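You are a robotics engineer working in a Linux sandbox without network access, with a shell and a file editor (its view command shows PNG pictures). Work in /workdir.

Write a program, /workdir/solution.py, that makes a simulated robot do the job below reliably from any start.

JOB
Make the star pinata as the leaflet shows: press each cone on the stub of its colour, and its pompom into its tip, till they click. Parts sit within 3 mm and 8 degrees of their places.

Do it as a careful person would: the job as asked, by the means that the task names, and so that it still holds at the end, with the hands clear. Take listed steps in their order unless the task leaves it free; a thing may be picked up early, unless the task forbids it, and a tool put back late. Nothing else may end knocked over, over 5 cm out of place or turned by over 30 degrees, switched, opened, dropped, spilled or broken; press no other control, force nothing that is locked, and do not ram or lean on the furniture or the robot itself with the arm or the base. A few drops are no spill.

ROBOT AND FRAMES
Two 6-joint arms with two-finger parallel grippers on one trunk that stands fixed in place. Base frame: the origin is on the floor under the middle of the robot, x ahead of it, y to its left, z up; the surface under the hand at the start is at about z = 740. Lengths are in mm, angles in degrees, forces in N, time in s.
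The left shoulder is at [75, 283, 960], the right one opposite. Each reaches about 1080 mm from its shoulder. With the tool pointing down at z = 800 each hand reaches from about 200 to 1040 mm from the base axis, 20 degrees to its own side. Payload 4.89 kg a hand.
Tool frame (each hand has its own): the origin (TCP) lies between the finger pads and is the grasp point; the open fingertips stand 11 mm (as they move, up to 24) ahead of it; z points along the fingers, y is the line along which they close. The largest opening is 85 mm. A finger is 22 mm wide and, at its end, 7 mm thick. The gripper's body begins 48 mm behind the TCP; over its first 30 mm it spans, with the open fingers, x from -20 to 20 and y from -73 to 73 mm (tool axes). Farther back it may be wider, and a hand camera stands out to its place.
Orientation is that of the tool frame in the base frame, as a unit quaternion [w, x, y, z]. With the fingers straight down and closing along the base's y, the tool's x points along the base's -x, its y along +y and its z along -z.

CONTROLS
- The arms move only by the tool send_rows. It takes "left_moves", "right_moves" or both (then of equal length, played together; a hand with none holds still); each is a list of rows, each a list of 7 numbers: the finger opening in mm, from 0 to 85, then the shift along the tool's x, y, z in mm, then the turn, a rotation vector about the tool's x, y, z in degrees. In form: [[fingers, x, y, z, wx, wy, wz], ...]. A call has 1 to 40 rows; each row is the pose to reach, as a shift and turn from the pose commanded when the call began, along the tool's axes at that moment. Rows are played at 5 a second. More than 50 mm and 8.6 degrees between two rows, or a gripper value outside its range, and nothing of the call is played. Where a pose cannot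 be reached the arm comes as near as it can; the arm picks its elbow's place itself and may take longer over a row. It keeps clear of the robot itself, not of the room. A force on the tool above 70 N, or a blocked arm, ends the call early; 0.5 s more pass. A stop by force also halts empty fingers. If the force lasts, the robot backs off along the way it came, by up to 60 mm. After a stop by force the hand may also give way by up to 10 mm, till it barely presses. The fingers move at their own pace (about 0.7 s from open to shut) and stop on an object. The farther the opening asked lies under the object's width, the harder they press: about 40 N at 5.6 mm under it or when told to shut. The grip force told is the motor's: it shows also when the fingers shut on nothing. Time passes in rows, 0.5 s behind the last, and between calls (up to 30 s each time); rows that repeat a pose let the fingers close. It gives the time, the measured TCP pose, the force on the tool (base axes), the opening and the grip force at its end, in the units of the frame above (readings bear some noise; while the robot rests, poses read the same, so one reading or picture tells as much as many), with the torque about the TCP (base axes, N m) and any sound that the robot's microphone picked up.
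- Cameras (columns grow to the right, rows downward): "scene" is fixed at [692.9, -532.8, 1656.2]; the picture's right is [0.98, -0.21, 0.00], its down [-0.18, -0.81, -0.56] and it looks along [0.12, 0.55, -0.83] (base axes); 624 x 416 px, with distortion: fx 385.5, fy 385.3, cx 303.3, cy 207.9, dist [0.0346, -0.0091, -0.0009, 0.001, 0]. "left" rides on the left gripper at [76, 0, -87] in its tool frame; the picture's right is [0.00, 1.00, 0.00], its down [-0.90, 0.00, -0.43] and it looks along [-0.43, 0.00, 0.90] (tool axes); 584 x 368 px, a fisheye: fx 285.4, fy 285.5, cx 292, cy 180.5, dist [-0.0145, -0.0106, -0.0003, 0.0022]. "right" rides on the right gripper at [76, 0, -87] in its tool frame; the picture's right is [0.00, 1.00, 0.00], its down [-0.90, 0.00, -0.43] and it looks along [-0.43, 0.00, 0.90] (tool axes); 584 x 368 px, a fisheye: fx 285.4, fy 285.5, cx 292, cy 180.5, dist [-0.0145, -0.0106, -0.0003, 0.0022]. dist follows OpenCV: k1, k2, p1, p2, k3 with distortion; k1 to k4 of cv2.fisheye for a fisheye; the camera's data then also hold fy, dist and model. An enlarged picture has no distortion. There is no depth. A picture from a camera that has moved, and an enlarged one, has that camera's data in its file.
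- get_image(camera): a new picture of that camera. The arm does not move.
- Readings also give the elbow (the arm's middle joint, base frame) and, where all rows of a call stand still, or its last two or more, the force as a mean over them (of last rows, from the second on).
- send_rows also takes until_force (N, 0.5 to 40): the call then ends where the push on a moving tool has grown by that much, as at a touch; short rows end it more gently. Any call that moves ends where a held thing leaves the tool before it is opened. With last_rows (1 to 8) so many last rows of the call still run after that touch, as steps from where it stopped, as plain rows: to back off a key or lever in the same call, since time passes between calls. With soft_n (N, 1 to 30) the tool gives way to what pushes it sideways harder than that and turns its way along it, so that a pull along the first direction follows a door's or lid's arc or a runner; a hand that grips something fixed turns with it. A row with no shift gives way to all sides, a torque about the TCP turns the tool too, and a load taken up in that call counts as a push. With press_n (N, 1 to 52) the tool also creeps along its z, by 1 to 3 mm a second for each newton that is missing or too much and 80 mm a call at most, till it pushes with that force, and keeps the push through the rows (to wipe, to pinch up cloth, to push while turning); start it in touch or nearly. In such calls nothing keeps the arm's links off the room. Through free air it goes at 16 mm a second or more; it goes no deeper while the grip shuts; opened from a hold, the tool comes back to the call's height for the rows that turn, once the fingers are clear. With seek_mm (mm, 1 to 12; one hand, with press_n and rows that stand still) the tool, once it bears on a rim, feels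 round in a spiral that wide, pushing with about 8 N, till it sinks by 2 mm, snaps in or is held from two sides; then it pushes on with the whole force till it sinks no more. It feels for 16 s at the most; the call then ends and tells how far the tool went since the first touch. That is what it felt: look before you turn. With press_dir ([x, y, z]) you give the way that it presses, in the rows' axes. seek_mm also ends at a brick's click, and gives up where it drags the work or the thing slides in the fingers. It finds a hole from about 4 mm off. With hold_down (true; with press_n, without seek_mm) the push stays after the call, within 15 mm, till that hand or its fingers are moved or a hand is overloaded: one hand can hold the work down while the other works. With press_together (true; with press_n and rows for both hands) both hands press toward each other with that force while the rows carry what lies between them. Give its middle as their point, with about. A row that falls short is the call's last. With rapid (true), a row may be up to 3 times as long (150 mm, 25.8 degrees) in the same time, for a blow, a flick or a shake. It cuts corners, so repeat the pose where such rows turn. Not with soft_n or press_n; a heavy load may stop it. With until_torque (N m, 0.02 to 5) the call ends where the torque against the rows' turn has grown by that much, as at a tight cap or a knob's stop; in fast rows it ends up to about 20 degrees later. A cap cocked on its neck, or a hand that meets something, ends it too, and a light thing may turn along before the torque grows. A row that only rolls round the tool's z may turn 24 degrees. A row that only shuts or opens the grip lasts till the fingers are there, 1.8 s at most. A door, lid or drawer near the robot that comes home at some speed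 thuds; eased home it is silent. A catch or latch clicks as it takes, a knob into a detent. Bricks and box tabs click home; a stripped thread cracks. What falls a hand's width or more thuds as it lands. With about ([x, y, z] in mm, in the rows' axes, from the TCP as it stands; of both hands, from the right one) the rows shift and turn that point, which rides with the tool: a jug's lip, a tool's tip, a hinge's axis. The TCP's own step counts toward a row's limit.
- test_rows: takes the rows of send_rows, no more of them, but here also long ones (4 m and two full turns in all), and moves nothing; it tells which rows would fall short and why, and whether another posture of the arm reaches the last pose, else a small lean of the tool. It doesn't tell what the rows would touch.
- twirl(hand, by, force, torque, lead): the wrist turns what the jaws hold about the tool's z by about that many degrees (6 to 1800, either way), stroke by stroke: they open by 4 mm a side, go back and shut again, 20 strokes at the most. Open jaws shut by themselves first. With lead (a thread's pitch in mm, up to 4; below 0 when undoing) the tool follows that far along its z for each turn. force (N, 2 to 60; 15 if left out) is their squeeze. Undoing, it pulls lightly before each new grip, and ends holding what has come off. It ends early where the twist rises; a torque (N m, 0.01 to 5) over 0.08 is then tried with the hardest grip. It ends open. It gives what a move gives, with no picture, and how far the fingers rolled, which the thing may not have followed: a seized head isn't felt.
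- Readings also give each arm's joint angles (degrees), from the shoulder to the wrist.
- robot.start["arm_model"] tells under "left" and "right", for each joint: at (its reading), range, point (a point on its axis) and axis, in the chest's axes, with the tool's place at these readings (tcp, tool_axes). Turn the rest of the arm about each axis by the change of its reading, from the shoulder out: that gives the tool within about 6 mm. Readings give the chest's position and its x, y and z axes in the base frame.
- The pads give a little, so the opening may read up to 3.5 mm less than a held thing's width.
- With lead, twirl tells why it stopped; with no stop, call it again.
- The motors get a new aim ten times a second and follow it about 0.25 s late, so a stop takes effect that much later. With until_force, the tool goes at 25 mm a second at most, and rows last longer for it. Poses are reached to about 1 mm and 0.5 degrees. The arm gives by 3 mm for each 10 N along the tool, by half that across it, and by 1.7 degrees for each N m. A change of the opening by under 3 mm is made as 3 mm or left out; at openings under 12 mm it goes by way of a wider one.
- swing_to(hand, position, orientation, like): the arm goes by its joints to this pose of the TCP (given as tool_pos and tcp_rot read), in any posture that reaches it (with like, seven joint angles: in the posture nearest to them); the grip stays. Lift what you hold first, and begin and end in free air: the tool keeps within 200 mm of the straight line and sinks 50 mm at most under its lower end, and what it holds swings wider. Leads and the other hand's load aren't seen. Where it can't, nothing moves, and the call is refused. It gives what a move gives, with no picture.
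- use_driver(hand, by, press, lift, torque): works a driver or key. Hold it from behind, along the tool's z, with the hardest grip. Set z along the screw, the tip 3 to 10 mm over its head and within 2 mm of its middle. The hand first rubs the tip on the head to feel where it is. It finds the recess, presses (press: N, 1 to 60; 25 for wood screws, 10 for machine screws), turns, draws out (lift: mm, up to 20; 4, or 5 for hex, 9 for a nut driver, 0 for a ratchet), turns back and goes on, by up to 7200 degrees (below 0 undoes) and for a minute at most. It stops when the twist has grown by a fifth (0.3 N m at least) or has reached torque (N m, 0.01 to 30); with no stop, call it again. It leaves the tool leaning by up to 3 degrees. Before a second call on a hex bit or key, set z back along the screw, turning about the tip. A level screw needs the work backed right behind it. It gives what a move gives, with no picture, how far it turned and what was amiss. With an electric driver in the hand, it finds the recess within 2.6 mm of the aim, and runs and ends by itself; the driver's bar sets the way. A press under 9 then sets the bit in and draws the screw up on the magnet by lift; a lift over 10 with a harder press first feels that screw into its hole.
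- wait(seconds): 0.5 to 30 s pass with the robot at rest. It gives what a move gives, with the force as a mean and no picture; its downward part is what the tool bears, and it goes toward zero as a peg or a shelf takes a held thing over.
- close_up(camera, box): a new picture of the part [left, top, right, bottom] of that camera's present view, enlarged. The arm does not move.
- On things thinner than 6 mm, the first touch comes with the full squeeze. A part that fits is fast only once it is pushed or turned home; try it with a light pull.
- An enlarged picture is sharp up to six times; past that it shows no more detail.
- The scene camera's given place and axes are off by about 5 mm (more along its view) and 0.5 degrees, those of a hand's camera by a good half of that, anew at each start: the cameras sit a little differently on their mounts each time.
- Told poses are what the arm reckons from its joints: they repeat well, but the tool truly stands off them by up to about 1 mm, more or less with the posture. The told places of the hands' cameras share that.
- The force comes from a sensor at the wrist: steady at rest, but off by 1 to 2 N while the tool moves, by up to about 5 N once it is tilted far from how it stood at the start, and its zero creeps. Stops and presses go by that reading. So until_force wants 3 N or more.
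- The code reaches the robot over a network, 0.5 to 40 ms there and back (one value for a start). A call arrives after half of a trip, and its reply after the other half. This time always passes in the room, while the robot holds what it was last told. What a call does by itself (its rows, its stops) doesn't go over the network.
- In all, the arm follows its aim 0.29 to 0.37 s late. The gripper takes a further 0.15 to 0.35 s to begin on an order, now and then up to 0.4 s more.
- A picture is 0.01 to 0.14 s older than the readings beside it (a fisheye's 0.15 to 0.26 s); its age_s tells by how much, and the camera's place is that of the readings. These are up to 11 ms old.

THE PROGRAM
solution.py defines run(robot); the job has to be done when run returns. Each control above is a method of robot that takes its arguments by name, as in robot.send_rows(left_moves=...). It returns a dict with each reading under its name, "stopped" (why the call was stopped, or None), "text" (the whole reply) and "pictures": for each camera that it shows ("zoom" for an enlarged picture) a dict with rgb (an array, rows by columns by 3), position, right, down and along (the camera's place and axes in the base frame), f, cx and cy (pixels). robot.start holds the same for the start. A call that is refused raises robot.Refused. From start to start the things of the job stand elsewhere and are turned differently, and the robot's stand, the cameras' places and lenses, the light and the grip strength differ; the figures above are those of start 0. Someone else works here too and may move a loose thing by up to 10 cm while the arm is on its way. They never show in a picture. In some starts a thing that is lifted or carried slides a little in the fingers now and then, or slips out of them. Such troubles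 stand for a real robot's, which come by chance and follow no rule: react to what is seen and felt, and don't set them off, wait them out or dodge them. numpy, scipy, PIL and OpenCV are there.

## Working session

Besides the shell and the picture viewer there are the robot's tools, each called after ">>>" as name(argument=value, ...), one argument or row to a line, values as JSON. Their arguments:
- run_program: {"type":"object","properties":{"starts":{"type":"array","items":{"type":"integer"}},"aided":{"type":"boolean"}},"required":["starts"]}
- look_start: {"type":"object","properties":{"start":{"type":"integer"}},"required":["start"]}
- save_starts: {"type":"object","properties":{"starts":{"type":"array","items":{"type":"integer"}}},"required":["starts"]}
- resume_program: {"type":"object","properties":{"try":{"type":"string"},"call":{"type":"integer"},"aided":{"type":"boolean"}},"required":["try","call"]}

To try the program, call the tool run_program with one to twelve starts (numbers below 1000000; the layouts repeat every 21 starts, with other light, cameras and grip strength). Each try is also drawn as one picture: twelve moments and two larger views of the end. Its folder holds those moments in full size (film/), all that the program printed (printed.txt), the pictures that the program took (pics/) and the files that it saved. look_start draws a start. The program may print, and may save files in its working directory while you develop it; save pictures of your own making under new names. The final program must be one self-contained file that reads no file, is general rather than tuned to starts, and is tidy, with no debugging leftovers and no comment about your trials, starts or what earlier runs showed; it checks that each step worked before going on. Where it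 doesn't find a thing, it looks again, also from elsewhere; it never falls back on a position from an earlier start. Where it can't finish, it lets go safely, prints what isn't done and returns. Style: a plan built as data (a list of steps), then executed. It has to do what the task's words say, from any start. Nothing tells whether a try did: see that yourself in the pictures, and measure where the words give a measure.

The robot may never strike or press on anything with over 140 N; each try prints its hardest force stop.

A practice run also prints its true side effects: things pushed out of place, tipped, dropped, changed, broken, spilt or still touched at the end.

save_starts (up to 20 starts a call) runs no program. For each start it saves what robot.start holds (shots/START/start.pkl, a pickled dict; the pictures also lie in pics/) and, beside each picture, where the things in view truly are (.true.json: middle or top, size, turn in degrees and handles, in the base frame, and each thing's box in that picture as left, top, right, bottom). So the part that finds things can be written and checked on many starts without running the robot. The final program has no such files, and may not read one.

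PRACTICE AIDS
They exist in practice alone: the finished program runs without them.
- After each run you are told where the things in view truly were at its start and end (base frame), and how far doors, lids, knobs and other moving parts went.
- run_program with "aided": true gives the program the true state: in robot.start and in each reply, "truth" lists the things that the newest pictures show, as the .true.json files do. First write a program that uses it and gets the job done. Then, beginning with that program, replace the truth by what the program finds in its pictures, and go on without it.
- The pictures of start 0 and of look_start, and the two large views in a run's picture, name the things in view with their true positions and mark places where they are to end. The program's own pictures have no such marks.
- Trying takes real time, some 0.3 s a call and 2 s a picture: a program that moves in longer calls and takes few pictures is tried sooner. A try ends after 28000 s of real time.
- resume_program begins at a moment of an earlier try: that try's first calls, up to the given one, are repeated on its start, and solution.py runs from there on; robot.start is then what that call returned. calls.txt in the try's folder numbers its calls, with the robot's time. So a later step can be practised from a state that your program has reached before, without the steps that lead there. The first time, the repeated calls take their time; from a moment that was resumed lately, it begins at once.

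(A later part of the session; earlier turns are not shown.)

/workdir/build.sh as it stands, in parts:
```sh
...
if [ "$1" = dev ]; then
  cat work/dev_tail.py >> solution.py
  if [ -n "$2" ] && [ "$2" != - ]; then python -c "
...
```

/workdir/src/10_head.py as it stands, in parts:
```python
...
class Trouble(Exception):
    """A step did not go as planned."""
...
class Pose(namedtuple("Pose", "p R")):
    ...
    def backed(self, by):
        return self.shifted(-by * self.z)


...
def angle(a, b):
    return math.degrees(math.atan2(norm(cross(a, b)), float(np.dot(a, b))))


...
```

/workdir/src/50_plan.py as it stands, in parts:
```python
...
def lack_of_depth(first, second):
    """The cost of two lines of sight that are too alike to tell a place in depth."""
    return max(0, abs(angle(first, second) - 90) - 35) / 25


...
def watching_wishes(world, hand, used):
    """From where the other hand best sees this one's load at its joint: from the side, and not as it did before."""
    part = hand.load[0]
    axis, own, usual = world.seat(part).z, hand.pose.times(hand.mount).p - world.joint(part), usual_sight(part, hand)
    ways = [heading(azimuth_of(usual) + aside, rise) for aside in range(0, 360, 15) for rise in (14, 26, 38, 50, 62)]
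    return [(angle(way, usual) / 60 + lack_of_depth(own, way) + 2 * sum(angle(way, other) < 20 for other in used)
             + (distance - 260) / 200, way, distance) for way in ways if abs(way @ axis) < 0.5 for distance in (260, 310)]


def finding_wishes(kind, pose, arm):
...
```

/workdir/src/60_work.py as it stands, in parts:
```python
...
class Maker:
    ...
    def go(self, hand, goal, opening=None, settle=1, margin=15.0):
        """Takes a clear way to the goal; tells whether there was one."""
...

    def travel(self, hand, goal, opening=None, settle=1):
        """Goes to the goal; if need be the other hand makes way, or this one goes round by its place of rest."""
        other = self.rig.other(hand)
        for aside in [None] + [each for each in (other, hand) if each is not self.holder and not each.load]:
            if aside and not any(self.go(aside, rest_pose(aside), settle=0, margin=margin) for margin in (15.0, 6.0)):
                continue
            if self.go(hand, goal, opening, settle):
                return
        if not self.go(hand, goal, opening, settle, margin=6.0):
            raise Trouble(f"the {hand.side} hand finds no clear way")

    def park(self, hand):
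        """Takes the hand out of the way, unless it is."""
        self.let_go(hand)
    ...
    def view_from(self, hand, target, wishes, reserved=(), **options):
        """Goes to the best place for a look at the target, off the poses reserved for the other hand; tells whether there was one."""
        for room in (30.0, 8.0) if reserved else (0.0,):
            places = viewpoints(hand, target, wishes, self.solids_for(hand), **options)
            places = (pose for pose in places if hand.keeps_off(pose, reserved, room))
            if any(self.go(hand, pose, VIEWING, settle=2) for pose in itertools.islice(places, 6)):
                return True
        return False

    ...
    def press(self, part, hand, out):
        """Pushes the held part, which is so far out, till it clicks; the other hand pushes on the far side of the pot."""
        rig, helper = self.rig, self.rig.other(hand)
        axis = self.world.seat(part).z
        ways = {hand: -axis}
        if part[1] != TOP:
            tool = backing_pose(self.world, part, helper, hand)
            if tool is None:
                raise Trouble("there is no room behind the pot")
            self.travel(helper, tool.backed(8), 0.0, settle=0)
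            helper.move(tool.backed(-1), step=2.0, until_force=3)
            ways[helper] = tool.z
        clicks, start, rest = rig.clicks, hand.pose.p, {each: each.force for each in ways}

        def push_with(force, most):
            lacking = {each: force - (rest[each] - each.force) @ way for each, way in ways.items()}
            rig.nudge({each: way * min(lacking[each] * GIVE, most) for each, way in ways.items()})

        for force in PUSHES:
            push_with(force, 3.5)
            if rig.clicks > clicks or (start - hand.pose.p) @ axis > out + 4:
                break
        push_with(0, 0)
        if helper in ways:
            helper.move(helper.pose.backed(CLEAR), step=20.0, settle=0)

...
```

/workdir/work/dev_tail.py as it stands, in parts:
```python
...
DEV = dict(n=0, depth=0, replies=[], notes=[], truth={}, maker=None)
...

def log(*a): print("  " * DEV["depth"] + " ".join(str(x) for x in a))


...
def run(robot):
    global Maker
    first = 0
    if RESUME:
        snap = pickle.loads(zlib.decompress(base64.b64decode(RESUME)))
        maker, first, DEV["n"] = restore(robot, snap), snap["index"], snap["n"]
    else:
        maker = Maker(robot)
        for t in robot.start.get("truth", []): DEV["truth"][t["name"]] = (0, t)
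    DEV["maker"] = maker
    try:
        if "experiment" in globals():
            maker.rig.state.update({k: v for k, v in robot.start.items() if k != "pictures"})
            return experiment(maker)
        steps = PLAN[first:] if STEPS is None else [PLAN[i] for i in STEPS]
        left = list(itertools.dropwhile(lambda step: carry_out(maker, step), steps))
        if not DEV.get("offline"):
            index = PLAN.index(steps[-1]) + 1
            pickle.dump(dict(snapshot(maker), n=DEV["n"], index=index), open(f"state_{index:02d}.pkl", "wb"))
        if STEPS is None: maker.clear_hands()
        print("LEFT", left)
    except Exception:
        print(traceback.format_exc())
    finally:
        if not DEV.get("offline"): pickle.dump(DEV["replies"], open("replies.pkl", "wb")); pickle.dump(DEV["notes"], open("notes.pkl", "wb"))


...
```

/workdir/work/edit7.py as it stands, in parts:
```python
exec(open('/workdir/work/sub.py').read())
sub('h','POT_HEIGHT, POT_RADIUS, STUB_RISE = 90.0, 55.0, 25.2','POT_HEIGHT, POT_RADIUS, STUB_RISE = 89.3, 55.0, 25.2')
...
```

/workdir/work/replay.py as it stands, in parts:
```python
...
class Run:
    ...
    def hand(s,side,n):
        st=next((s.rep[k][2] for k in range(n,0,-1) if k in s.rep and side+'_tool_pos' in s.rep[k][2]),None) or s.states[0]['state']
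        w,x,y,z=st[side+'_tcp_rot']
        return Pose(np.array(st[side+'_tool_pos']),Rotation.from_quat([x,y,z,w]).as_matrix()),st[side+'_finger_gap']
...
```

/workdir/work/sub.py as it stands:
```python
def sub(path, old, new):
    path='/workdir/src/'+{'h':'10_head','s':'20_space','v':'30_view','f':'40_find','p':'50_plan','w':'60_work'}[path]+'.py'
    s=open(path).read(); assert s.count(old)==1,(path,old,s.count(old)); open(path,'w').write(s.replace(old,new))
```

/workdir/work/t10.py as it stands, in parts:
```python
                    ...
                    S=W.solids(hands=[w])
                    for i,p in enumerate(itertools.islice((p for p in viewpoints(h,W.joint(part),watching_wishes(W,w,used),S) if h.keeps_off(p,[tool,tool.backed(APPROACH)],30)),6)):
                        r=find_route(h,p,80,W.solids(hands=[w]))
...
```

```bash
cd /workdir && python - <<'E'
exec(open('work/sub.py').read())
sub('w','for room in (30.0, 8.0) if reserved','for room in (18.0, 8.0) if reserved')
sub('w','''    def travel(self, hand, goal, opening=None, settle=1):
        """Goes to the goal; if need be the other hand makes way, or this one goes round by its place of rest."""
''','''    def get_to(self, hand, goal, opening=None, settle=1):
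        """Like go, but if need be the other hand makes way, or this one goes round by its place of rest."""
''')
sub('w','''            if self.go(hand, goal, opening, settle):
                return
        if not self.go(hand, goal, opening, settle, margin=6.0):
''','''            if self.go(hand, goal, opening, settle):
                return True
        return self.go(hand, goal, opening, settle, margin=6.0)

    def travel(self, hand, goal, opening=None, settle=1):
        if not self.get_to(hand, goal, opening, settle):
''')
sub('w','''            if tool is None:
                raise Trouble("there is no room behind the pot")
            self.travel(helper, tool.backed(8), 0.0, settle=0)
''','''            if tool is None or not self.get_to(helper, tool.backed(8), 0.0, settle=0):
                return
''')
sub('p','''    return [(angle(way, usual) / 60 + lack_of_depth(own, way) + 2 * sum(angle(way, other) < 20 for other in used)
             + (distance - 260) / 200, way, distance) for way in ways if abs(way @ axis) < 0.5 for distance in (260, 310)]
''','''    return [(angle(way, usual) / 60 + lack_of_depth(own, way) + 2 * sum(angle(way, other) < 20 for other in used)
             + 10 * max(0, hand.arm.side * way[1]) + (distance - 260) / 200, way, distance)  # each arm keeps to its side
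            for way in ways if abs(way @ axis) < 0.5 for distance in (260, 310)]
''')
E
sed -i 's/tool.backed(APPROACH)\],30)/tool.backed(APPROACH)],18)/' work/t10.py
(python work/t10.py 0 1 2 3 4 5 6 7 8 9 > work/t10a.txt 2>&1 &) ; timeout 560 python work/t10.py 10 11 12 13 14 15 16 17 18 19 > work/t10b.txt 2>&1; sleep 8; cat work/t10a.txt work/t10b.txt | grep -E "NO|Error|line" | cut -c1-220; for f in "work/t10a.txt work/t10b.txt"; do cat $f | grep -oE "^ +(con|pom) |route [0-9] \| see[0-9] az [0-9]+ rise [0-9]+" | sed 's/route . | //' | paste -sd' ' | grep -oE "(con|pom) +see[0-9] az [0-9]+ rise [0-9]+" | sort | uniq -c | sort -rn | head -12; echo; done
```

```text
   con gre [872. 322. 774.] 101 cost 1.5 direct lean 95 flip +1.0 ahead 8.7 off -37.9 tilt 6 open 54 route 1 set 0.9 turn -10 route 2 | see0 az 190 rise 14 r1 back 3 | see0 az 220 rise 38 r1 back NONE 1.7s
     64 con  see0 az 190 rise 38
     49 pom  see0 az 205 rise 26
     38 pom  see0 az 190 rise 38
     24 con  see0 az 205 rise 26
     14 con  see0 az 225 rise 26
     14 con  see0 az 190 rise 26
     12 pom  see0 az 225 rise 26
      8 con  see0 az 220 rise 38
      6 pom  see0 az 225 rise 14
      5 con  see0 az 205 rise 38
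      4 con  see0 az 225 rise 14
      3 pom  see0 az 205 rise 38
```

```bash
cd /workdir && cat work/f.sh build.sh; python - <<'E'
s=open('work/dev_tail.py').read()
s=s.replace('def log(*a): print("  " * DEV["depth"] + " ".join(str(x) for x in a))','''_print, LOG = print, []
def print(*a):
    LOG.append(" ".join(str(x) for x in a))
    if DEV.get("offline") or not LOG[-1].startswith("===="): _print(LOG[-1])
def log(*a):
    LOG.append("  " * DEV["depth"] + " ".join(str(x) for x in a))
    if DEV.get("offline"): _print(LOG[-1])''')
s=s.replace('''        if not DEV.get("offline"): pickle.dump(DEV["replies"]''','''        if not DEV.get("offline"): open("log.txt", "w").write("\\n".join(LOG) + "\\n"); pickle.dump(DEV["replies"]''')
open('work/dev_tail.py','w').write(s)
E
grep -n "printed" work/*.py work/*.sh | cut -c1-140; ./build.sh dev; python -c "import ast;ast.parse(open('solution.py').read())"; python -m pyflakes solution.py 2>/dev/null | head; du -sh runs; df -h /workdir | tail -1
```

```text
#!/bin/bash
# f.sh run start from to : lines of a log
sed -n "$3,$4p" runs/$1_start$2/printed.txt | grep -v "close_up\|pot_likeness\|^        [a-z]* [a-z]* \(mid\|<\)\|^        leaflet" | sed 's/; the commanded pose.*//; s/stopped in row \([0-9]*\) ([a-z]* hand): the force on the tool changed by as much as was asked/TOUCH \1/' | cut -c1-${W:-250}
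#!/bin/bash
# build.sh            -> final solution.py
# build.sh dev [state.pkl|-] [steps python list] [attempts] -> with logging / resume
cd /workdir; cat src/*.py > solution.py
if [ "$1" = dev ]; then
  cat work/dev_tail.py >> solution.py
  if [ -n "$2" ] && [ "$2" != - ]; then python -c "
import sys,base64,zlib,pickle
b=open('$2','rb').read(); print('RESUME = %r'%base64.b64encode(zlib.compress(b))); print('resume at call',pickle.loads(b)['n'],file=sys.stderr)" >> solution.py; fi
  [ -n "$3" ] && [ "$3" != - ] && echo "STEPS = $3" >> solution.py
  [ -n "$4" ] && echo "ATTEMPTS = $4" >> solution.py
fi
python -m pyflakes solution.py 2>/dev/null; python -c "compile(open('/workdir/solution.py').read(),'s','exec')"; wc -l solution.py
work/slips.py:2:for f in sorted(glob.glob(f'runs/{sys.argv[1]}_start*/printed.txt'),key=lambda f:int(re.search(r'start(\d+)',f)[1])):
work/t29.py:17:    L=open(R.dir+'/printed.txt').read().split('\n'); E={}
work/testkin.py:18:for f in glob.glob('runs/00[34]*/printed.txt'):
work/f.sh:3:sed -n "$3,$4p" runs/$1_start$2/printed.txt | grep -v "close_up\|pot_likeness\|^        [a-z]* [a-z]* \(mid\|<\)\|^        leafl
work/log.sh:3:cut -c1-${W:-270} runs/$1/printed.txt | grep -v "close_up\|pot_likeness" | sed 's/; the commanded pose.*//; s/stopped in row \
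2297 solution.py
1.5G	runs
/dev/vda        252G  3.0G   79G   4% /
```

```bash
cd /workdir && sed -i 's/printed.txt/log.txt/' work/f.sh work/slips.py; for d in runs/031_start*; do cp $d/printed.txt $d/log.txt; done; cp -r src src_032
```

```text
(no output)
```

>>> run_program(
  starts=[0,1,3,4,6,7,13,14,15,16,17,18],
  aided=true,
)

```text
start 0: the program ran to its end; ended at 1162 s after 564 calls; force stops 0; side effects: none; picture: runs/032_start0/film.png
truly, at the start (base frame, mm): papered pinata pot middle [779.0, 22.0, 812.0], turned -39.0 degrees; yellow cone middle [700.0, 303.0, 767.0], turned -158.0 degrees; red cone middle [880.0, 481.0, 795.0], turned -92.0 degrees; blue cone middle [721.0, 384.0, 765.0], turned 13.0 degrees; orange cone middle [809.0, 313.0, 765.0], turned -113.0 degrees; green cone middle [692.0, 510.0, 765.0], turned 97.0 degrees; pink cone middle [787.0, 380.0, 765.0], turned 2.0 degrees; purple cone middle [870.0, 407.0, 765.0], turned -115.0 degrees; yellow pompom middle [735.0, -210.0, 768.0], turned -90.0 degrees; red pompom middle [800.0, -145.0, 768.0], turned -90.0 degrees; blue pompom middle [865.0, -145.0, 768.0], turned -90.0 degrees; orange pompom middle [683.0, -166.0, 749.0], turned 69.0 degrees; green pompom middle [758.0, -338.0, 750.0], turned -19.0 degrees; pink pompom middle [670.0, -310.0, 750.0], turned -125.0 degrees; purple pompom middle [911.0, -279.0, 749.0], turned 60.0 degrees; pompom board middle [800.0, -210.0, 751.0], turned -90.0 degrees
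truly, at the end (base frame, mm): papered pinata pot middle [737.0, 97.0, 812.0], turned 80.0 degrees; yellow cone middle [737.0, 97.0, 934.0], turned -168.0 degrees; red cone middle [753.0, 190.0, 874.0], turned 0.0 degrees; blue cone middle [665.0, 158.0, 874.0], turned -127.0 degrees; orange cone middle [648.0, 65.0, 874.0], turned -67.0 degrees; green cone middle [720.0, 4.0, 874.0], turned 2.0 degrees; pink cone middle [809.0, 36.0, 874.0], turned 53.0 degrees; purple cone middle [825.0, 129.0, 874.0], turned 115.0 degrees; yellow pompom middle [737.0, 97.0, 987.0], turned 44.0 degrees; red pompom middle [762.0, 237.0, 897.0], turned 27.0 degrees; blue pompom middle [628.0, 188.0, 897.0], turned 32.0 degrees; orange pompom middle [603.0, 49.0, 897.0], turned 85.0 degrees; green pompom middle [712.0, -43.0, 897.0], turned 36.0 degrees; pink pompom middle [845.0, 5.0, 897.0], turned 148.0 degrees; purple pompom middle [870.0, 145.0, 897.0], turned 177.0 degrees
LEFT []

start 1: the program ran to its end; ended at 1201 s after 585 calls; force stops 0; side effects: none; picture: runs/032_start1/film.png
truly, at the start (base frame, mm): papered pinata pot middle [791.0, 21.0, 812.0], turned 119.0 degrees; yellow cone middle [640.0, 310.0, 756.0], turned -51.0 degrees; red cone middle [885.0, 482.0, 762.0], turned 175.0 degrees; blue cone middle [784.0, 354.0, 765.0], turned 176.0 degrees; orange cone middle [770.0, 262.0, 765.0], turned 121.0 degrees; green cone middle [709.0, 382.0, 765.0], turned 14.0 degrees; pink cone middle [836.0, 347.0, 765.0], turned -21.0 degrees; purple cone middle [890.0, 277.0, 765.0], turned 3.0 degrees; yellow pompom middle [735.0, -260.0, 768.0], turned -90.0 degrees; red pompom middle [889.0, -400.0, 750.0], turned -36.0 degrees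; blue pompom middle [865.0, -195.0, 768.0], turned -90.0 degrees; orange pompom middle [735.0, -195.0, 768.0], turned -90.0 degrees; green pompom middle [735.0, -400.0, 750.0], turned -38.0 degrees; pink pompom middle [638.0, -199.0, 749.0], turned -93.0 degrees; purple pompom middle [677.0, -314.0, 750.0], turned 89.0 degrees; pompom board middle [800.0, -260.0, 751.0], turned -90.0 degrees
truly, at the end (base frame, mm): papered pinata pot middle [750.0, 62.0, 812.0], turned 79.0 degrees; yellow cone middle [750.0, 62.0, 934.0], turned 22.0 degrees; red cone middle [768.0, 154.0, 874.0], turned 176.0 degrees; blue cone middle [679.0, 123.0, 874.0], turned -127.0 degrees; orange cone middle [661.0, 30.0, 874.0], turned -71.0 degrees; green cone middle [733.0, -31.0, 874.0], turned -7.0 degrees; pink cone middle [821.0, 0.0, 874.0], turned 53.0 degrees; purple cone middle [839.0, 93.0, 874.0], turned 114.0 degrees; yellow pompom middle [750.0, 62.0, 987.0], turned 113.0 degrees; red pompom middle [776.0, 201.0, 897.0], turned -93.0 degrees; blue pompom middle [642.0, 154.0, 897.0], turned 62.0 degrees; orange pompom middle [616.0, 15.0, 897.0], turned 103.0 degrees; green pompom middle [724.0, -78.0, 897.0], turned 83.0 degrees; pink pompom middle [858.0, -31.0, 897.0], turned 114.0 degrees; purple pompom middle [884.0, 108.0, 897.0], turned -146.0 degrees
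LEFT []

start 3: the program ran to its end; ended at 1181 s after 563 calls; force stops 0; side effects: none; picture: runs/032_start3/film.png
truly, at the start (base frame, mm): papered pinata pot middle [859.0, 84.0, 812.0], turned -40.0 degrees; yellow cone middle [754.0, 229.0, 763.0], turned -22.0 degrees; red cone middle [917.0, 472.0, 762.0], turned -119.0 degrees; blue cone middle [774.0, 350.0, 795.0], turned -90.0 degrees; orange cone middle [850.0, 274.0, 795.0], turned -90.0 degrees; green cone middle [722.0, 426.0, 763.0], turned -91.0 degrees; pink cone middle [806.0, 427.0, 765.0], turned -26.0 degrees; purple cone middle [913.0, 304.0, 765.0], turned -64.0 degrees; yellow pompom middle [725.0, -219.0, 750.0], turned -139.0 degrees; red pompom middle [850.0, -195.0, 768.0], turned -90.0 degrees; blue pompom middle [915.0, -195.0, 768.0], turned -90.0 degrees; orange pompom middle [858.0, -388.0, 750.0], turned -145.0 degrees; green pompom middle [727.0, -347.0, 750.0], turned -112.0 degrees; pink pompom middle [924.0, -376.0, 749.0], turned -1.0 degrees; purple pompom middle [803.0, -378.0, 749.0], turned 50.0 degrees; pompom board middle [850.0, -260.0, 751.0], turned -90.0 degrees
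truly, at the end (base frame, mm): papered pinata pot middle [746.0, 35.0, 812.0], turned 80.0 degrees; yellow cone middle [746.0, 35.0, 934.0], turned -110.0 degrees; red cone middle [762.0, 128.0, 874.0], turned 173.0 degrees; blue cone middle [674.0, 96.0, 874.0], turned 63.0 degrees; orange cone middle [657.0, 3.0, 874.0], turned 132.0 degrees; green cone middle [729.0, -58.0, 874.0], turned -5.0 degrees; pink cone middle [818.0, -25.0, 874.0], turned 55.0 degrees; purple cone middle [834.0, 67.0, 874.0], turned 114.0 degrees; yellow pompom middle [746.0, 35.0, 987.0], turned -116.0 degrees; red pompom middle [770.0, 175.0, 897.0], turned 4.0 degrees; blue pompom middle [637.0, 126.0, 897.0], turned 43.0 degrees; orange pompom middle [612.0, -13.0, 897.0], turned -37.0 degrees; green pompom middle [721.0, -105.0, 897.0], turned 94.0 degrees; pink pompom middle [855.0, -56.0, 897.0], turned 44.0 degrees; purple pompom middle [879.0, 84.0, 897.0], turned 179.0 degrees
LEFT []

start 4: the program ran to its end; ended at 1130 s after 555 calls; force stops 0; side effects: none; picture: runs/032_start4/film.png
truly, at the start (base frame, mm): papered pinata pot middle [769.0, 32.0, 812.0], turned -35.0 degrees; yellow cone middle [650.0, 283.0, 756.0], turned -32.0 degrees; red cone middle [924.0, 501.0, 756.0], turned -142.0 degrees; blue cone middle [772.0, 365.0, 765.0], turned -157.0 degrees; orange cone middle [876.0, 338.0, 765.0], turned 174.0 degrees; green cone middle [642.0, 364.0, 758.0], turned -158.0 degrees; pink cone middle [811.0, 254.0, 765.0], turned 16.0 degrees; purple cone middle [889.0, 412.0, 765.0], turned -116.0 degrees; yellow pompom middle [735.0, -260.0, 768.0], turned -90.0 degrees; red pompom middle [675.0, -232.0, 750.0], turned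 123.0 degrees; blue pompom middle [865.0, -195.0, 768.0], turned -90.0 degrees; orange pompom middle [735.0, -195.0, 768.0], turned -90.0 degrees; green pompom middle [892.0, -375.0, 750.0], turned 153.0 degrees; pink pompom middle [702.0, -385.0, 749.0], turned -153.0 degrees; purple pompom middle [807.0, -373.0, 750.0], turned 154.0 degrees; cone board middle [800.0, 350.0, 744.0], turned -90.0 degrees
truly, at the end (base frame, mm): papered pinata pot middle [753.0, 70.0, 812.0], turned 79.0 degrees; yellow cone middle [753.0, 70.0, 934.0], turned -27.0 degrees; red cone middle [771.0, 163.0, 874.0], turned 44.0 degrees; blue cone middle [682.0, 132.0, 874.0], turned -127.0 degrees; orange cone middle [664.0, 39.0, 874.0], turned -64.0 degrees; green cone middle [736.0, -22.0, 874.0], turned 156.0 degrees; pink cone middle [825.0, 9.0, 874.0], turned 53.0 degrees; purple cone middle [842.0, 102.0, 874.0], turned 111.0 degrees; yellow pompom middle [753.0, 70.0, 987.0], turned 46.0 degrees; red pompom middle [779.0, 210.0, 897.0], turned -146.0 degrees; blue pompom middle [646.0, 163.0, 897.0], turned 168.0 degrees; orange pompom middle [619.0, 23.0, 897.0], turned 102.0 degrees; green pompom middle [727.0, -69.0, 897.0], turned 87.0 degrees; pink pompom middle [861.0, -22.0, 897.0], turned 99.0 degrees; purple pompom middle [887.0, 117.0, 897.0], turned -177.0 degrees
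LEFT []

start 6: the program ran to its end; ended at 1256 s after 607 calls; force stops 0; side effects: none; picture: runs/032_start6/film.png
truly, at the start (base frame, mm): papered pinata pot middle [804.0, -2.0, 812.0], turned -66.0 degrees; yellow cone middle [710.0, 130.0, 763.0], turned -24.0 degrees; red cone middle [883.0, 295.0, 765.0], turned -56.0 degrees; blue cone middle [801.0, 255.0, 765.0], turned -105.0 degrees; orange cone middle [806.0, 153.0, 765.0], turned -119.0 degrees; green cone middle [673.0, 325.0, 762.0], turned -37.0 degrees; pink cone middle [764.0, 357.0, 765.0], turned -108.0 degrees; purple cone middle [868.0, 214.0, 765.0], turned -14.0 degrees; yellow pompom middle [849.0, -497.0, 750.0], turned -142.0 degrees; red pompom middle [798.0, -480.0, 750.0], turned -14.0 degrees; blue pompom middle [865.0, -295.0, 768.0], turned -90.0 degrees; orange pompom middle [735.0, -295.0, 768.0], turned -90.0 degrees; green pompom middle [735.0, -474.0, 755.0], turned -71.0 degrees; pink pompom middle [683.0, -411.0, 750.0], turned -122.0 degrees; purple pompom middle [913.0, -334.0, 749.0], turned 39.0 degrees
truly, at the end (base frame, mm): papered pinata pot middle [752.0, -30.0, 812.0], turned 76.0 degrees; yellow cone middle [752.0, -30.0, 934.0], turned -103.0 degrees; red cone middle [774.0, 61.0, 874.0], turned 159.0 degrees; blue cone middle [684.0, 35.0, 874.0], turned -129.0 degrees; orange cone middle [661.0, -56.0, 874.0], turned -69.0 degrees; green cone middle [729.0, -122.0, 874.0], turned -14.0 degrees; pink cone middle [819.0, -96.0, 874.0], turned 45.0 degrees; purple cone middle [842.0, -4.0, 874.0], turned 110.0 degrees; yellow pompom middle [752.0, -30.0, 987.0], turned -100.0 degrees; red pompom middle [786.0, 107.0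, 897.0], turned -134.0 degrees; blue pompom middle [649.0, 68.0, 897.0], turned 60.0 degrees; orange pompom middle [615.0, -70.0, 897.0], turned 99.0 degrees; green pompom middle [717.0, -168.0, 897.0], turned 68.0 degrees; pink pompom middle [854.0, -129.0, 897.0], turned 172.0 degrees; purple pompom middle [888.0, 9.0, 897.0], turned 143.0 degrees
LEFT []

start 7: the program ran to its end; ended at 1340 s after 640 calls; force stops 0; side effects: none; picture: runs/032_start7/film.png
truly, at the start (base frame, mm): papered pinata pot middle [851.0, 112.0, 812.0], turned 164.0 degrees; yellow cone middle [726.0, 367.0, 795.0], turned -88.0 degrees; red cone middle [842.0, 436.0, 765.0], turned 37.0 degrees; blue cone middle [813.0, 524.0, 765.0], turned 149.0 degrees; orange cone middle [802.0, 370.0, 795.0], turned -88.0 degrees; green cone middle [681.0, 448.0, 763.0], turned 88.0 degrees; pink cone middle [891.0, 518.0, 765.0], turned 91.0 degrees; purple cone middle [883.0, 360.0, 765.0], turned 167.0 degrees; yellow pompom middle [676.0, -166.0, 750.0], turned 115.0 degrees; red pompom middle [800.0, -95.0, 768.0], turned -90.0 degrees; blue pompom middle [865.0, -95.0, 768.0], turned -90.0 degrees; orange pompom middle [878.0, -290.0, 750.0], turned -178.0 degrees; green pompom middle [735.0, -225.0, 768.0], turned -90.0 degrees; pink pompom middle [810.0, -282.0, 750.0], turned 109.0 degrees; purple pompom middle [712.0, -298.0, 749.0], turned -50.0 degrees; pompom board middle [800.0, -160.0, 751.0], turned -90.0 degrees
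truly, at the end (base frame, mm): papered pinata pot middle [703.0, 131.0, 812.0], turned 80.0 degrees; yellow cone middle [703.0, 131.0, 934.0], turned 96.0 degrees; red cone middle [720.0, 224.0, 874.0], turned 172.0 degrees; blue cone middle [631.0, 192.0, 874.0], turned -124.0 degrees; orange cone middle [614.0, 99.0, 874.0], turned 137.0 degrees; green cone middle [686.0, 38.0, 874.0], turned -6.0 degrees; pink cone middle [775.0, 70.0, 874.0], turned 48.0 degrees; purple cone middle [792.0, 163.0, 874.0], turned 115.0 degrees; yellow pompom middle [703.0, 131.0, 987.0], turned -151.0 degrees; red pompom middle [729.0, 270.0, 897.0], turned 138.0 degrees; blue pompom middle [595.0, 223.0, 897.0], turned 153.0 degrees; orange pompom middle [569.0, 83.0, 897.0], turned 25.0 degrees; green pompom middle [678.0, -9.0, 897.0], turned -88.0 degrees; pink pompom middle [811.0, 39.0, 897.0], turned 128.0 degrees; purple pompom middle [837.0, 179.0, 897.0], turned 175.0 degrees
fit pompom pink: the pink pompom is not where it was
fit pompom yellow: the yellow pompom lies badly in the fingers
LEFT []

start 13: the program ran to its end; ended at 1204 s after 586 calls; force stops 0; side effects: none; picture: runs/032_start13/film.png
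truly, at the start (base frame, mm): papered pinata pot middle [787.0, 143.0, 812.0], turned 146.0 degrees; yellow cone middle [689.0, 310.0, 765.0], turned 117.0 degrees; red cone middle [922.0, 513.0, 756.0], turned -121.0 degrees; blue cone middle [727.0, 386.0, 765.0], turned -144.0 degrees; orange cone middle [879.0, 366.0, 765.0], turned 67.0 degrees; green cone middle [623.0, 533.0, 756.0], turned -5.0 degrees; pink cone middle [810.0, 516.0, 764.0], turned 174.0 degrees; purple cone middle [818.0, 295.0, 765.0], turned 52.0 degrees; yellow pompom middle [730.0, -332.0, 750.0], turned 43.0 degrees; red pompom middle [800.0, -145.0, 768.0], turned -90.0 degrees; blue pompom middle [884.0, -326.0, 749.0], turned -158.0 degrees; orange pompom middle [832.0, -324.0, 750.0], turned 20.0 degrees; green pompom middle [735.0, -275.0, 768.0], turned -90.0 degrees; pink pompom middle [670.0, -271.0, 749.0], turned -155.0 degrees; purple pompom middle [687.0, -179.0, 751.0], turned 27.0 degrees; cone board middle [799.0, 398.0, 744.0], turned -98.0 degrees
truly, at the end (base frame, mm): papered pinata pot middle [744.0, 102.0, 812.0], turned 79.0 degrees; yellow cone middle [744.0, 102.0, 934.0], turned 179.0 degrees; red cone middle [762.0, 195.0, 874.0], turned 166.0 degrees; blue cone middle [673.0, 164.0, 874.0], turned -127.0 degrees; orange cone middle [655.0, 72.0, 874.0], turned -67.0 degrees; green cone middle [726.0, 10.0, 874.0], turned 129.0 degrees; pink cone middle [815.0, 40.0, 874.0], turned 54.0 degrees; purple cone middle [833.0, 133.0, 874.0], turned 111.0 degrees; yellow pompom middle [744.0, 102.0, 987.0], turned -109.0 degrees; red pompom middle [772.0, 242.0, 897.0], turned -34.0 degrees; blue pompom middle [637.0, 196.0, 897.0], turned 69.0 degrees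; orange pompom middle [610.0, 56.0, 897.0], turned 49.0 degrees; green pompom middle [717.0, -37.0, 897.0], turned 152.0 degrees; pink pompom middle [851.0, 9.0, 897.0], turned 129.0 degrees; purple pompom middle [878.0, 148.0, 897.0], turned -136.0 degrees
LEFT []

start 14: the program ran to its end; ended at 1205 s after 587 calls; force stops 0; side effects: none; picture: runs/032_start14/film.png
truly, at the start (base frame, mm): papered pinata pot middle [793.0, 11.0, 812.0], turned 177.0 degrees; yellow cone middle [878.0, 327.0, 765.0], turned 38.0 degrees; red cone middle [708.0, 242.0, 767.0], turned -154.0 degrees; blue cone middle [723.0, 317.0, 765.0], turned -164.0 degrees; orange cone middle [884.0, 428.0, 765.0], turned -85.0 degrees; green cone middle [675.0, 461.0, 763.0], turned -111.0 degrees; pink cone middle [706.0, 388.0, 765.0], turned -110.0 degrees; purple cone middle [876.0, 274.0, 795.0], turned -90.0 degrees; yellow pompom middle [853.0, -388.0, 750.0], turned 158.0 degrees; red pompom middle [800.0, -195.0, 768.0], turned -90.0 degrees; blue pompom middle [677.0, -312.0, 749.0], turned -108.0 degrees; orange pompom middle [684.0, -353.0, 749.0], turned 70.0 degrees; green pompom middle [735.0, -325.0, 768.0], turned -90.0 degrees; pink pompom middle [800.0, -325.0, 768.0], turned -90.0 degrees; purple pompom middle [908.0, -290.0, 749.0], turned -74.0 degrees; cone board middle [800.0, 350.0, 744.0], turned -90.0 degrees
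truly, at the end (base frame, mm): papered pinata pot middle [751.0, 57.0, 812.0], turned 71.0 degrees; yellow cone middle [751.0, 57.0, 934.0], turned -104.0 degrees; red cone middle [782.0, 146.0, 874.0], turned 163.0 degrees; blue cone middle [690.0, 129.0, 874.0], turned -134.0 degrees; orange cone middle [659.0, 40.0, 874.0], turned -77.0 degrees; green cone middle [720.0, -32.0, 874.0], turned -14.0 degrees; pink cone middle [813.0, -14.0, 874.0], turned 44.0 degrees; purple cone middle [844.0, 75.0, 874.0], turned -70.0 degrees; yellow pompom middle [751.0, 57.0, 987.0], turned -112.0 degrees; red pompom middle [798.0, 191.0, 897.0], turned -42.0 degrees; blue pompom middle [659.0, 165.0, 897.0], turned -59.0 degrees; orange pompom middle [612.0, 31.0, 897.0], turned 29.0 degrees; green pompom middle [705.0, -77.0, 897.0], turned -132.0 degrees; pink pompom middle [844.0, -50.0, 897.0], turned -153.0 degrees; purple pompom middle [891.0, 84.0, 897.0], turned -178.0 degrees
LEFT []

start 15: the program ran to its end; ended at 1198 s after 602 calls; force stops 0; side effects: none; picture: runs/032_start15/film.png
truly, at the start (base frame, mm): papered pinata pot middle [854.0, -37.0, 812.0], turned 178.0 degrees; yellow cone middle [700.0, 102.0, 756.0], turned -144.0 degrees; red cone middle [967.0, 382.0, 756.0], turned 158.0 degrees; blue cone middle [624.0, 316.0, 756.0], turned -32.0 degrees; orange cone middle [793.0, 325.0, 765.0], turned -4.0 degrees; green cone middle [777.0, 256.0, 765.0], turned -163.0 degrees; pink cone middle [715.0, 464.0, 756.0], turned -6.0 degrees; purple cone middle [866.0, 183.0, 763.0], turned -133.0 degrees; yellow pompom middle [735.0, -310.0, 768.0], turned -90.0 degrees; red pompom middle [836.0, -448.0, 750.0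], turned -53.0 degrees; blue pompom middle [865.0, -245.0, 768.0], turned -90.0 degrees; orange pompom middle [669.0, -280.0, 750.0], turned 125.0 degrees; green pompom middle [734.0, -448.0, 749.0], turned -130.0 degrees; pink pompom middle [671.0, -432.0, 750.0], turned 170.0 degrees; purple pompom middle [916.0, -385.0, 749.0], turned 102.0 degrees; pompom board middle [800.0, -310.0, 751.0], turned -90.0 degrees
truly, at the end (base frame, mm): papered pinata pot middle [754.0, -17.0, 812.0], turned 74.0 degrees; yellow cone middle [754.0, -17.0, 934.0], turned -44.0 degrees; red cone middle [780.0, 73.0, 874.0], turned -72.0 degrees; blue cone middle [689.0, 51.0, 874.0], turned 48.0 degrees; orange cone middle [662.0, -39.0, 874.0], turned -77.0 degrees; green cone middle [727.0, -108.0, 874.0], turned -11.0 degrees; pink cone middle [819.0, -86.0, 874.0], turned 30.0 degrees; purple cone middle [845.0, 5.0, 874.0], turned 112.0 degrees; yellow pompom middle [754.0, -17.0, 987.0], turned 64.0 degrees; red pompom middle [794.0, 119.0, 897.0], turned -116.0 degrees; blue pompom middle [656.0, 85.0, 897.0], turned 27.0 degrees; orange pompom middle [616.0, -51.0, 897.0], turned 3.0 degrees; green pompom middle [713.0, -154.0, 897.0], turned 43.0 degrees; pink pompom middle [851.0, -120.0, 897.0], turned 128.0 degrees; purple pompom middle [892.0, 16.0, 897.0], turned 113.0 degrees
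fit pompom orange: the orange pompom is not seen before its joint
LEFT []

start 16: the program ran to its end; ended at 1308 s after 634 calls; force stops 0; side effects: none; picture: runs/032_start16/film.png
truly, at the start (base frame, mm): papered pinata pot middle [782.0, 101.0, 812.0], turned -2.0 degrees; yellow cone middle [747.0, 217.0, 762.0], turned 32.0 degrees; red cone middle [985.0, 418.0, 756.0], turned 5.0 degrees; blue cone middle [724.0, 350.0, 795.0], turned -90.0 degrees; orange cone middle [725.0, 293.0, 765.0], turned 92.0 degrees; green cone middle [789.0, 322.0, 765.0], turned -159.0 degrees; pink cone middle [715.0, 431.0, 765.0], turned -113.0 degrees; purple cone middle [876.0, 274.0, 795.0], turned -90.0 degrees; yellow pompom middle [735.0, -260.0, 768.0], turned -90.0 degrees; red pompom middle [683.0, -283.0, 755.0], turned -151.0 degrees; blue pompom middle [668.0, -230.0, 750.0], turned 168.0 degrees; orange pompom middle [915.0, -257.0, 749.0], turned 102.0 degrees; green pompom middle [704.0, -364.0, 749.0], turned 166.0 degrees; pink pompom middle [766.0, -390.0, 749.0], turned -165.0 degrees; purple pompom middle [840.0, -393.0, 750.0], turned -168.0 degrees; cone board middle [800.0, 350.0, 744.0], turned -90.0 degrees
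truly, at the end (base frame, mm): papered pinata pot middle [746.0, 5.0, 812.0], turned 79.0 degrees; yellow cone middle [746.0, 5.0, 934.0], turned -115.0 degrees; red cone middle [764.0, 97.0, 874.0], turned 65.0 degrees; blue cone middle [675.0, 67.0, 874.0], turned 65.0 degrees; orange cone middle [657.0, -26.0, 874.0], turned -67.0 degrees; green cone middle [728.0, -88.0, 874.0], turned -4.0 degrees; pink cone middle [817.0, -57.0, 874.0], turned 56.0 degrees; purple cone middle [835.0, 36.0, 874.0], turned -53.0 degrees; yellow pompom middle [746.0, 5.0, 987.0], turned 37.0 degrees; red pompom middle [773.0, 144.0, 897.0], turned -144.0 degrees; blue pompom middle [639.0, 98.0, 897.0], turned -54.0 degrees; orange pompom middle [612.0, -41.0, 897.0], turned -70.0 degrees; green pompom middle [719.0, -135.0, 897.0], turned 92.0 degrees; pink pompom middle [853.0, -88.0, 897.0], turned 157.0 degrees; purple pompom middle [880.0, 51.0, 897.0], turned -171.0 degrees
fit pompom orange: the orange pompom is not seen before its joint
LEFT []

start 17: the program ran to its end; ended at 232 s after 111 calls; force stops 0; side effects: none; picture: runs/032_start17/film.png
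truly, at the start (base frame, mm): papered pinata pot middle [898.0, 178.0, 812.0], turned -47.0 degrees; yellow cone middle [760.0, 327.0, 763.0], turned -34.0 degrees; red cone middle [926.0, 526.0, 795.0], turned -90.0 degrees; blue cone middle [896.0, 431.0, 765.0], turned -36.0 degrees; orange cone middle [863.0, 274.0, 756.0], turned -63.0 degrees; green cone middle [760.0, 437.0, 765.0], turned 32.0 degrees; pink cone middle [844.0, 546.0, 765.0], turned -59.0 degrees; purple cone middle [847.0, 424.0, 765.0], turned 11.0 degrees; yellow pompom middle [785.0, -160.0, 768.0], turned -90.0 degrees; red pompom middle [758.0, -285.0, 750.0], turned 171.0 degrees; blue pompom middle [961.0, -162.0, 749.0], turned 58.0 degrees; orange pompom middle [785.0, -95.0, 768.0], turned -90.0 degrees; green pompom middle [902.0, -282.0, 750.0], turned 75.0 degrees; pink pompom middle [732.0, -169.0, 749.0], turned -158.0 degrees; purple pompom middle [738.0, -232.0, 755.0], turned -150.0 degrees; cone board middle [850.0, 450.0, 744.0], turned -90.0 degrees
truly, at the end (base frame, mm): papered pinata pot middle [898.0, 178.0, 812.0], turned -47.0 degrees; yellow cone middle [760.0, 327.0, 763.0], turned -34.0 degrees; red cone middle [926.0, 526.0, 795.0], turned -90.0 degrees; blue cone middle [896.0, 431.0, 765.0], turned -36.0 degrees; orange cone middle [863.0, 274.0, 756.0], turned -63.0 degrees; green cone middle [760.0, 437.0, 765.0], turned 32.0 degrees; pink cone middle [844.0, 546.0, 765.0], turned -59.0 degrees; purple cone middle [847.0, 424.0, 765.0], turned 11.0 degrees; yellow pompom middle [785.0, -160.0, 768.0], turned -90.0 degrees; red pompom middle [758.0, -285.0, 750.0], turned 171.0 degrees; blue pompom middle [961.0, -162.0, 749.0], turned 58.0 degrees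; orange pompom middle [785.0, -95.0, 768.0], turned -90.0 degrees; green pompom middle [902.0, -282.0, 750.0], turned 75.0 degrees; pink pompom middle [732.0, -169.0, 749.0], turned -158.0 degrees; purple pompom middle [738.0, -232.0, 755.0], turned -150.0 degrees
calibrate: the views of the pot do not agree
calibrate: the views of the pot do not agree
calibrate: the views of the pot do not agree
calibrate: the views of the pot do not agree
calibrate: the views of the pot do not agree
LEFT [('calibrate',), ('station', 'cone'), ('fit', 'cone', 'orange'), ('fit', 'cone', 'blue'), ('fit', 'cone', 'green'), ('fit', 'cone', 'red'), ('fit', 'cone', 'purple'), ('fit', 'cone', 'pink'), ('fit', 'cone', 'yellow'), ('station', 'pompom'), ('fit', 'pompom', 'orange'), ('fit', 'pompom', 'blue'), ('fit', 'pompom', 'red'), ('fit', 'pompom', 'purple'), ('fit', 'pompom', 'pink'), ('fit', 'pompom', 'green'), ('fit', 'pompom', 'yellow'), ('inspect',)]

start 18: the program ran to its end; ended at 1420 s after 689 calls; force stops 0; side effects: none; picture: runs/032_start18/film.png
truly, at the start (base frame, mm): papered pinata pot middle [853.0, 83.0, 812.0], turned -131.0 degrees; yellow cone middle [709.0, 366.0, 765.0], turned 105.0 degrees; red cone middle [778.0, 239.0, 756.0], turned 46.0 degrees; blue cone middle [888.0, 525.0, 761.0], turned 126.0 degrees; orange cone middle [797.0, 362.0, 765.0], turned -51.0 degrees; green cone middle [876.0, 447.0, 765.0], turned -120.0 degrees; pink cone middle [715.0, 275.0, 763.0], turned -154.0 degrees; purple cone middle [808.0, 488.0, 769.0], turned 86.0 degrees; yellow pompom middle [687.0, -156.0, 755.0], turned -168.0 degrees; red pompom middle [800.0, -145.0, 768.0], turned -90.0 degrees; blue pompom middle [917.0, -229.0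, 749.0], turned -113.0 degrees; orange pompom middle [684.0, -300.0, 750.0], turned 60.0 degrees; green pompom middle [753.0, -326.0, 755.0], turned -76.0 degrees; pink pompom middle [800.0, -333.0, 750.0], turned 138.0 degrees; purple pompom middle [865.0, -275.0, 768.0], turned -90.0 degrees; pompom board middle [800.0, -210.0, 751.0], turned -90.0 degrees
truly, at the end (base frame, mm): papered pinata pot middle [739.0, 96.0, 812.0], turned 78.0 degrees; yellow cone middle [739.0, 96.0, 934.0], turned -103.0 degrees; red cone middle [759.0, 188.0, 874.0], turned -14.0 degrees; blue cone middle [669.0, 159.0, 874.0], turned -128.0 degrees; orange cone middle [649.0, 67.0, 874.0], turned -68.0 degrees; green cone middle [719.0, 3.0, 874.0], turned -7.0 degrees; pink cone middle [809.0, 33.0, 874.0], turned 32.0 degrees; purple cone middle [829.0, 125.0, 874.0], turned 111.0 degrees; yellow pompom middle [739.0, 96.0, 987.0], turned -117.0 degrees; red pompom middle [768.0, 235.0, 897.0], turned 93.0 degrees; blue pompom middle [633.0, 191.0, 897.0], turned 23.0 degrees; orange pompom middle [604.0, 52.0, 897.0], turned 6.0 degrees; green pompom middle [710.0, -43.0, 897.0], turned 63.0 degrees; pink pompom middle [844.0, 1.0, 897.0], turned 132.0 degrees; purple pompom middle [874.0, 140.0, 897.0], turned -61.0 degrees
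fit pompom blue: the blue pompom is not where it was
fit pompom blue: the blue pompom is out of the fingers' reach
fit pompom purple: the purple pompom is not seen before its joint
fit pompom yellow: the yellow pompom lies badly in the fingers
LEFT []
```

```bash
cd /workdir; sed -n 1,75p runs/032_start17/log.txt | grep -v "^        " | cut -c1-220
```

```text
==== step 0 ('survey',) after call 0 wall 13:05:12
survey
  #1 t2 R 8 rows  -> [ 500.1 -400.1 1099.3] F[-0.1  0.8  0.2] gap 85.1/0 of 85.0
  #2 t5 L 12 rows  -> [ 729.9  129.9 1150. ] F[-0.5  0.3 -0.3] gap 85.1/0 of 85.0
  #3 close_up left
  #4 t8 L 11 rows  -> [ 729.1  400.3 1149.2] F[-0.3  0.2 -0.3] gap 85.1/0 of 85.0
  #5 close_up left
  #6 t11 R 13 rows  -> [ 730.3 -130.7 1150.9] F[ 0.  -0.5 -0.6] gap 85.1/0 of 85.0
  #7 close_up right
  #8 t14 R 11 rows  -> [ 729.4 -400.6 1151.1] F[-0.9  0.4  0. ] gap 85.1/0 of 85.0
  #9 close_up right
  = notice [896.9 178.6 829.3] yaw -46.6 [truth #9 [898. 178. 812.] tilt 0 yaw -47.0]
==== step 1 ('calibrate',) after call 9 wall 13:05:58
calibrate
  #10 t23 L 10 rows  -> [ 802.2  205.5 1065.3] F[-0.9  0.6  0.1] gap 80.5/0 of 80.0
  #11 close_up left
  #12 t26 L 12 rows  -> [854.7 222.6 965.9] F[-0.5 -0.1 -0.3] gap 80.5/0 of 80.0
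  #13 close_up left
  #14 t29 L 12 rows  -> [837.1 195.4 943.3] F[-0.8  1.1 -0.5] gap 80.5/0 of 80.0
  #15 close_up left
  #16 t32 L 13 rows  -> [827.3 167.2 993. ] F[-1.   0.5 -0.4] gap 80.5/0 of 80.0
  #17 close_up left
  #18 t36 L 12 rows  -> [ 499.2  399.2 1099.8] F[-0.4 -0.1 -0.5] gap 80.5/0 of 80.0
  #19 t40 R 17 rows  -> [ 866.1   91.4 1000.6] F[-0.9  0.9 -0.6] gap 80.5/0 of 80.0
  #20 close_up right
  #21 t43 R 12 rows  -> [846.4 142.6 943.1] F[-1.3  0.3 -0.4] gap 80.5/0 of 80.0
  #22 close_up right
  = pot_likeness 0.97 (0.0s)
  = pot_likeness 0.97 (0.0s)
  = pot_likeness 0.96 (0.0s)
  = pot_likeness 0.97 (0.0s)
  = pot_likeness 0.98 (0.0s)
  = pot_likeness 0.97 (0.0s)
calibrate: the views of the pot do not agree
recover
  #23 t48 R 18 rows  -> [ 497.6 -399.  1100.6] F[-0.2  0.1  0. ] gap 80.5/0 of 80.0
  survey
    #24 t52 L 13 rows  -> [ 730.1  130.  1149.4] F[-0.7  0.4  0.1] gap 85.1/0 of 85.0
    #25 close_up left
    #26 t54 L 11 rows  -> [ 729.1  400.5 1150. ] F[-0.6  0.1  0.1] gap 85.1/0 of 85.0
    #27 close_up left
    #28 t58 R 13 rows  -> [ 730.8 -130.5 1149.9] F[-0.3 -0.1 -0.5] gap 85.1/0 of 85.0
    #29 close_up right
    #30 t61 R 11 rows  -> [ 729.8 -400.1 1151.5] F[-0.4 -0.3 -1. ] gap 85.1/0 of 85.0
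    #31 close_up right
    = notice [897.1 178.8 829.3] yaw -46.6 [truth #31 [898. 178. 812.] tilt 0 yaw -47.0]
```

```bash
cd /workdir && grep -n "^fit\|^station\|^calib\|^survey:\|^inspect:\|unseen" runs/032_start{0,1,3,4,6,7,13,14,15,16,18}/log.txt | cut -c1-170; python work/slips.py 032 | cut -c1-200 | head -40
```

```text
runs/032_start0/log.txt:31:calibrate
runs/032_start0/log.txt:77:station cone
runs/032_start0/log.txt:519:station pompom
runs/032_start0/log.txt:568:  = measure unseen (1.2s)
runs/032_start1/log.txt:31:calibrate
runs/032_start1/log.txt:77:station cone
runs/032_start1/log.txt:535:station pompom
runs/032_start3/log.txt:31:calibrate
runs/032_start3/log.txt:77:station cone
runs/032_start3/log.txt:540:station pompom
runs/032_start4/log.txt:31:calibrate
runs/032_start4/log.txt:77:station cone
runs/032_start4/log.txt:520:station pompom
runs/032_start6/log.txt:31:calibrate
runs/032_start6/log.txt:77:station cone
runs/032_start6/log.txt:540:station pompom
runs/032_start6/log.txt:745:  = measure unseen (1.5s)
runs/032_start7/log.txt:31:calibrate
runs/032_start7/log.txt:77:station cone
runs/032_start7/log.txt:560:station pompom
runs/032_start7/log.txt:875:fit pompom pink: the pink pompom is not where it was
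runs/032_start7/log.txt:1070:fit pompom yellow: the yellow pompom lies badly in the fingers
runs/032_start13/log.txt:31:calibrate
runs/032_start13/log.txt:77:station cone
runs/032_start13/log.txt:336:  = measure unseen (1.3s)
runs/032_start13/log.txt:545:station pompom
runs/032_start14/log.txt:31:calibrate
runs/032_start14/log.txt:77:station cone
runs/032_start14/log.txt:509:  = measure unseen (1.3s)
runs/032_start14/log.txt:538:station pompom
runs/032_start14/log.txt:589:  = measure unseen (1.6s)
runs/032_start14/log.txt:973:  = measure unseen (1.2s)
runs/032_start15/log.txt:31:calibrate
runs/032_start15/log.txt:77:station cone
runs/032_start15/log.txt:530:station pompom
runs/032_start15/log.txt:580:  = measure unseen (1.6s)
runs/032_start15/log.txt:589:  = measure unseen (1.8s)
runs/032_start15/log.txt:590:fit pompom orange: the orange pompom is not seen before its joint
runs/032_start15/log.txt:646:  = measure unseen (1.1s)
runs/032_start15/log.txt:790:  = measure unseen (1.4s)
runs/032_start15/log.txt:865:  = measure unseen (1.4s)
runs/032_start15/log.txt:940:  = measure unseen (1.4s)
runs/032_start15/log.txt:1016:  = measure unseen (1.3s)
runs/032_start16/log.txt:31:calibrate
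runs/032_start16/log.txt:77:station cone
runs/032_start16/log.txt:561:station pompom
runs/032_start16/log.txt:615:  = measure unseen (1.6s)
runs/032_start16/log.txt:624:  = measure unseen (1.7s)
runs/032_start16/log.txt:625:fit pompom orange: the orange pompom is not seen before its joint
runs/032_start16/log.txt:681:  = measure unseen (1.3s)
runs/032_start18/log.txt:57:calibrate
runs/032_start18/log.txt:104:station cone
runs/032_start18/log.txt:569:station pompom
runs/032_start18/log.txt:675:fit pompom blue: the blue pompom is not where it was
runs/032_start18/log.txt:727:fit pompom blue: the blue pompom is out of the fingers' reach
runs/032_start18/log.txt:908:  = measure unseen (1.1s)
runs/032_start18/log.txt:927:  = measure unseen (1.1s)
runs/032_start18/log.txt:936:  = measure unseen (1.1s)
runs/032_start18/log.txt:937:fit pompom purple: the purple pompom is not seen before its joint
runs/032_start18/log.txt:1200:fit pompom yellow: the yellow pompom lies badly in the fingers
--- runs/032_start0/log.txt
556 pompom orange [ 0.   0.  18.5] 114.0 |   unseen
761 pompom purple [ 4.5 -0.  19. ] 127.0 |   (regrasp)
779 pompom purple [-0.   0.  18.5] 127.0 |   [-0.5  1.1  0.2] 8.0
917 pompom green [ 0.   0.  18.5] 127.0 |   [-1.9  2.6  0.2] 9.3
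--- runs/032_start1/log.txt
797 pompom purple [-0.  0. 20.] 114.0 |   (regrasp)
--- runs/032_start3/log.txt
388 cone purple [-36.9   0.   26.2] 104.0 |   [ 1.2 -4.6  0.8] 2.1
775 pompom purple [-0.   0.  18.5] 114.0 |   [ 0.1 -0.8 -1.4] 7.5
907 pompom green [ 0.   0.  18.5] 114.0 |   (regrasp)
977 pompom yellow [-4.5  0.  19. ] 127.0 |   [ 0.7 -0.2 -1.4] 7.3
--- runs/032_start4/log.txt
108 cone orange [-36.9   0.   26.2] 104.0 |   [ 2.4 -7.3 -0.2] 2.0
691 pompom red [ 0.   0.  18.5] 127.0 |   [-0.9  2.5 -0.1] 8.0
757 pompom purple [-0.   0.  18.5] 114.0 |   (regrasp)
--- runs/032_start6/log.txt
488 cone yellow [-36.7   0.    2.2] 75.0 |   (regrasp)
709 pompom red [ 0.  -0.  18.5] 114.0 |   (regrasp)
728 pompom red [ 0.  -0.  18.5] 127.0 |   [ 0.2  1.1 -1.6] 18.6
805 pompom purple [-0.  0. 20.] 114.0 |   (regrasp)
823 pompom purple [-0.   0.  18.5] 114.0 |   [ 0.6 -0.5 -0.6] 10.1
889 pompom pink [ 0.   0.  15.5] 114.0 |   (regrasp)
907 pompom pink [ 0.   0.  18.5] 114.0 |   [ 0.7 -0.9  0.5] 8.9
973 pompom green [ 0.  -0.  18.5] 70.0 |   (regrasp)
991 pompom green [-0.   0.  18.5] 114.0 |   [-0.2 -0.7 -2.2] 10.1
--- runs/032_start7/log.txt
193 cone blue [-32.9  -0.   -2. ] 60.0 |   (regrasp)
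340 cone red [-36.9   0.   26.2] 104.0 |   [ 1.7 -5.9  1.4] 2.7
1039 pompom yellow [ 0.   0.  18.5] 114.0 |   (regrasp)
1057 pompom yellow [ 0.   0.  18.5] 114.0 |   [ 0.2 -0.6  1. ] 27.7
--- runs/032_start13/log.txt
323 cone red [-37.9   0.   13.7] 85.0 |   unseen
578 pompom orange [ 0.   0.  18.5] 114.0 |   (regrasp)
597 pompom orange [ 0.  -0.  18.5] 114.0 |   [-0.1  2.7 -1. ] 11.9
934 pompom green [-0.  -0.  18.5] 166.0 |   [-0.8  0.5 -0.3] 8.1
--- runs/032_start14/log.txt
496 cone yellow [37.9 -0.  15.3] 95.0 |   unseen
577 pompom orange [-0.   0.  18.5] 114.0 |   unseen
652 pompom blue [ 0.   0.  18.5] 127.0 |   (regrasp)
```

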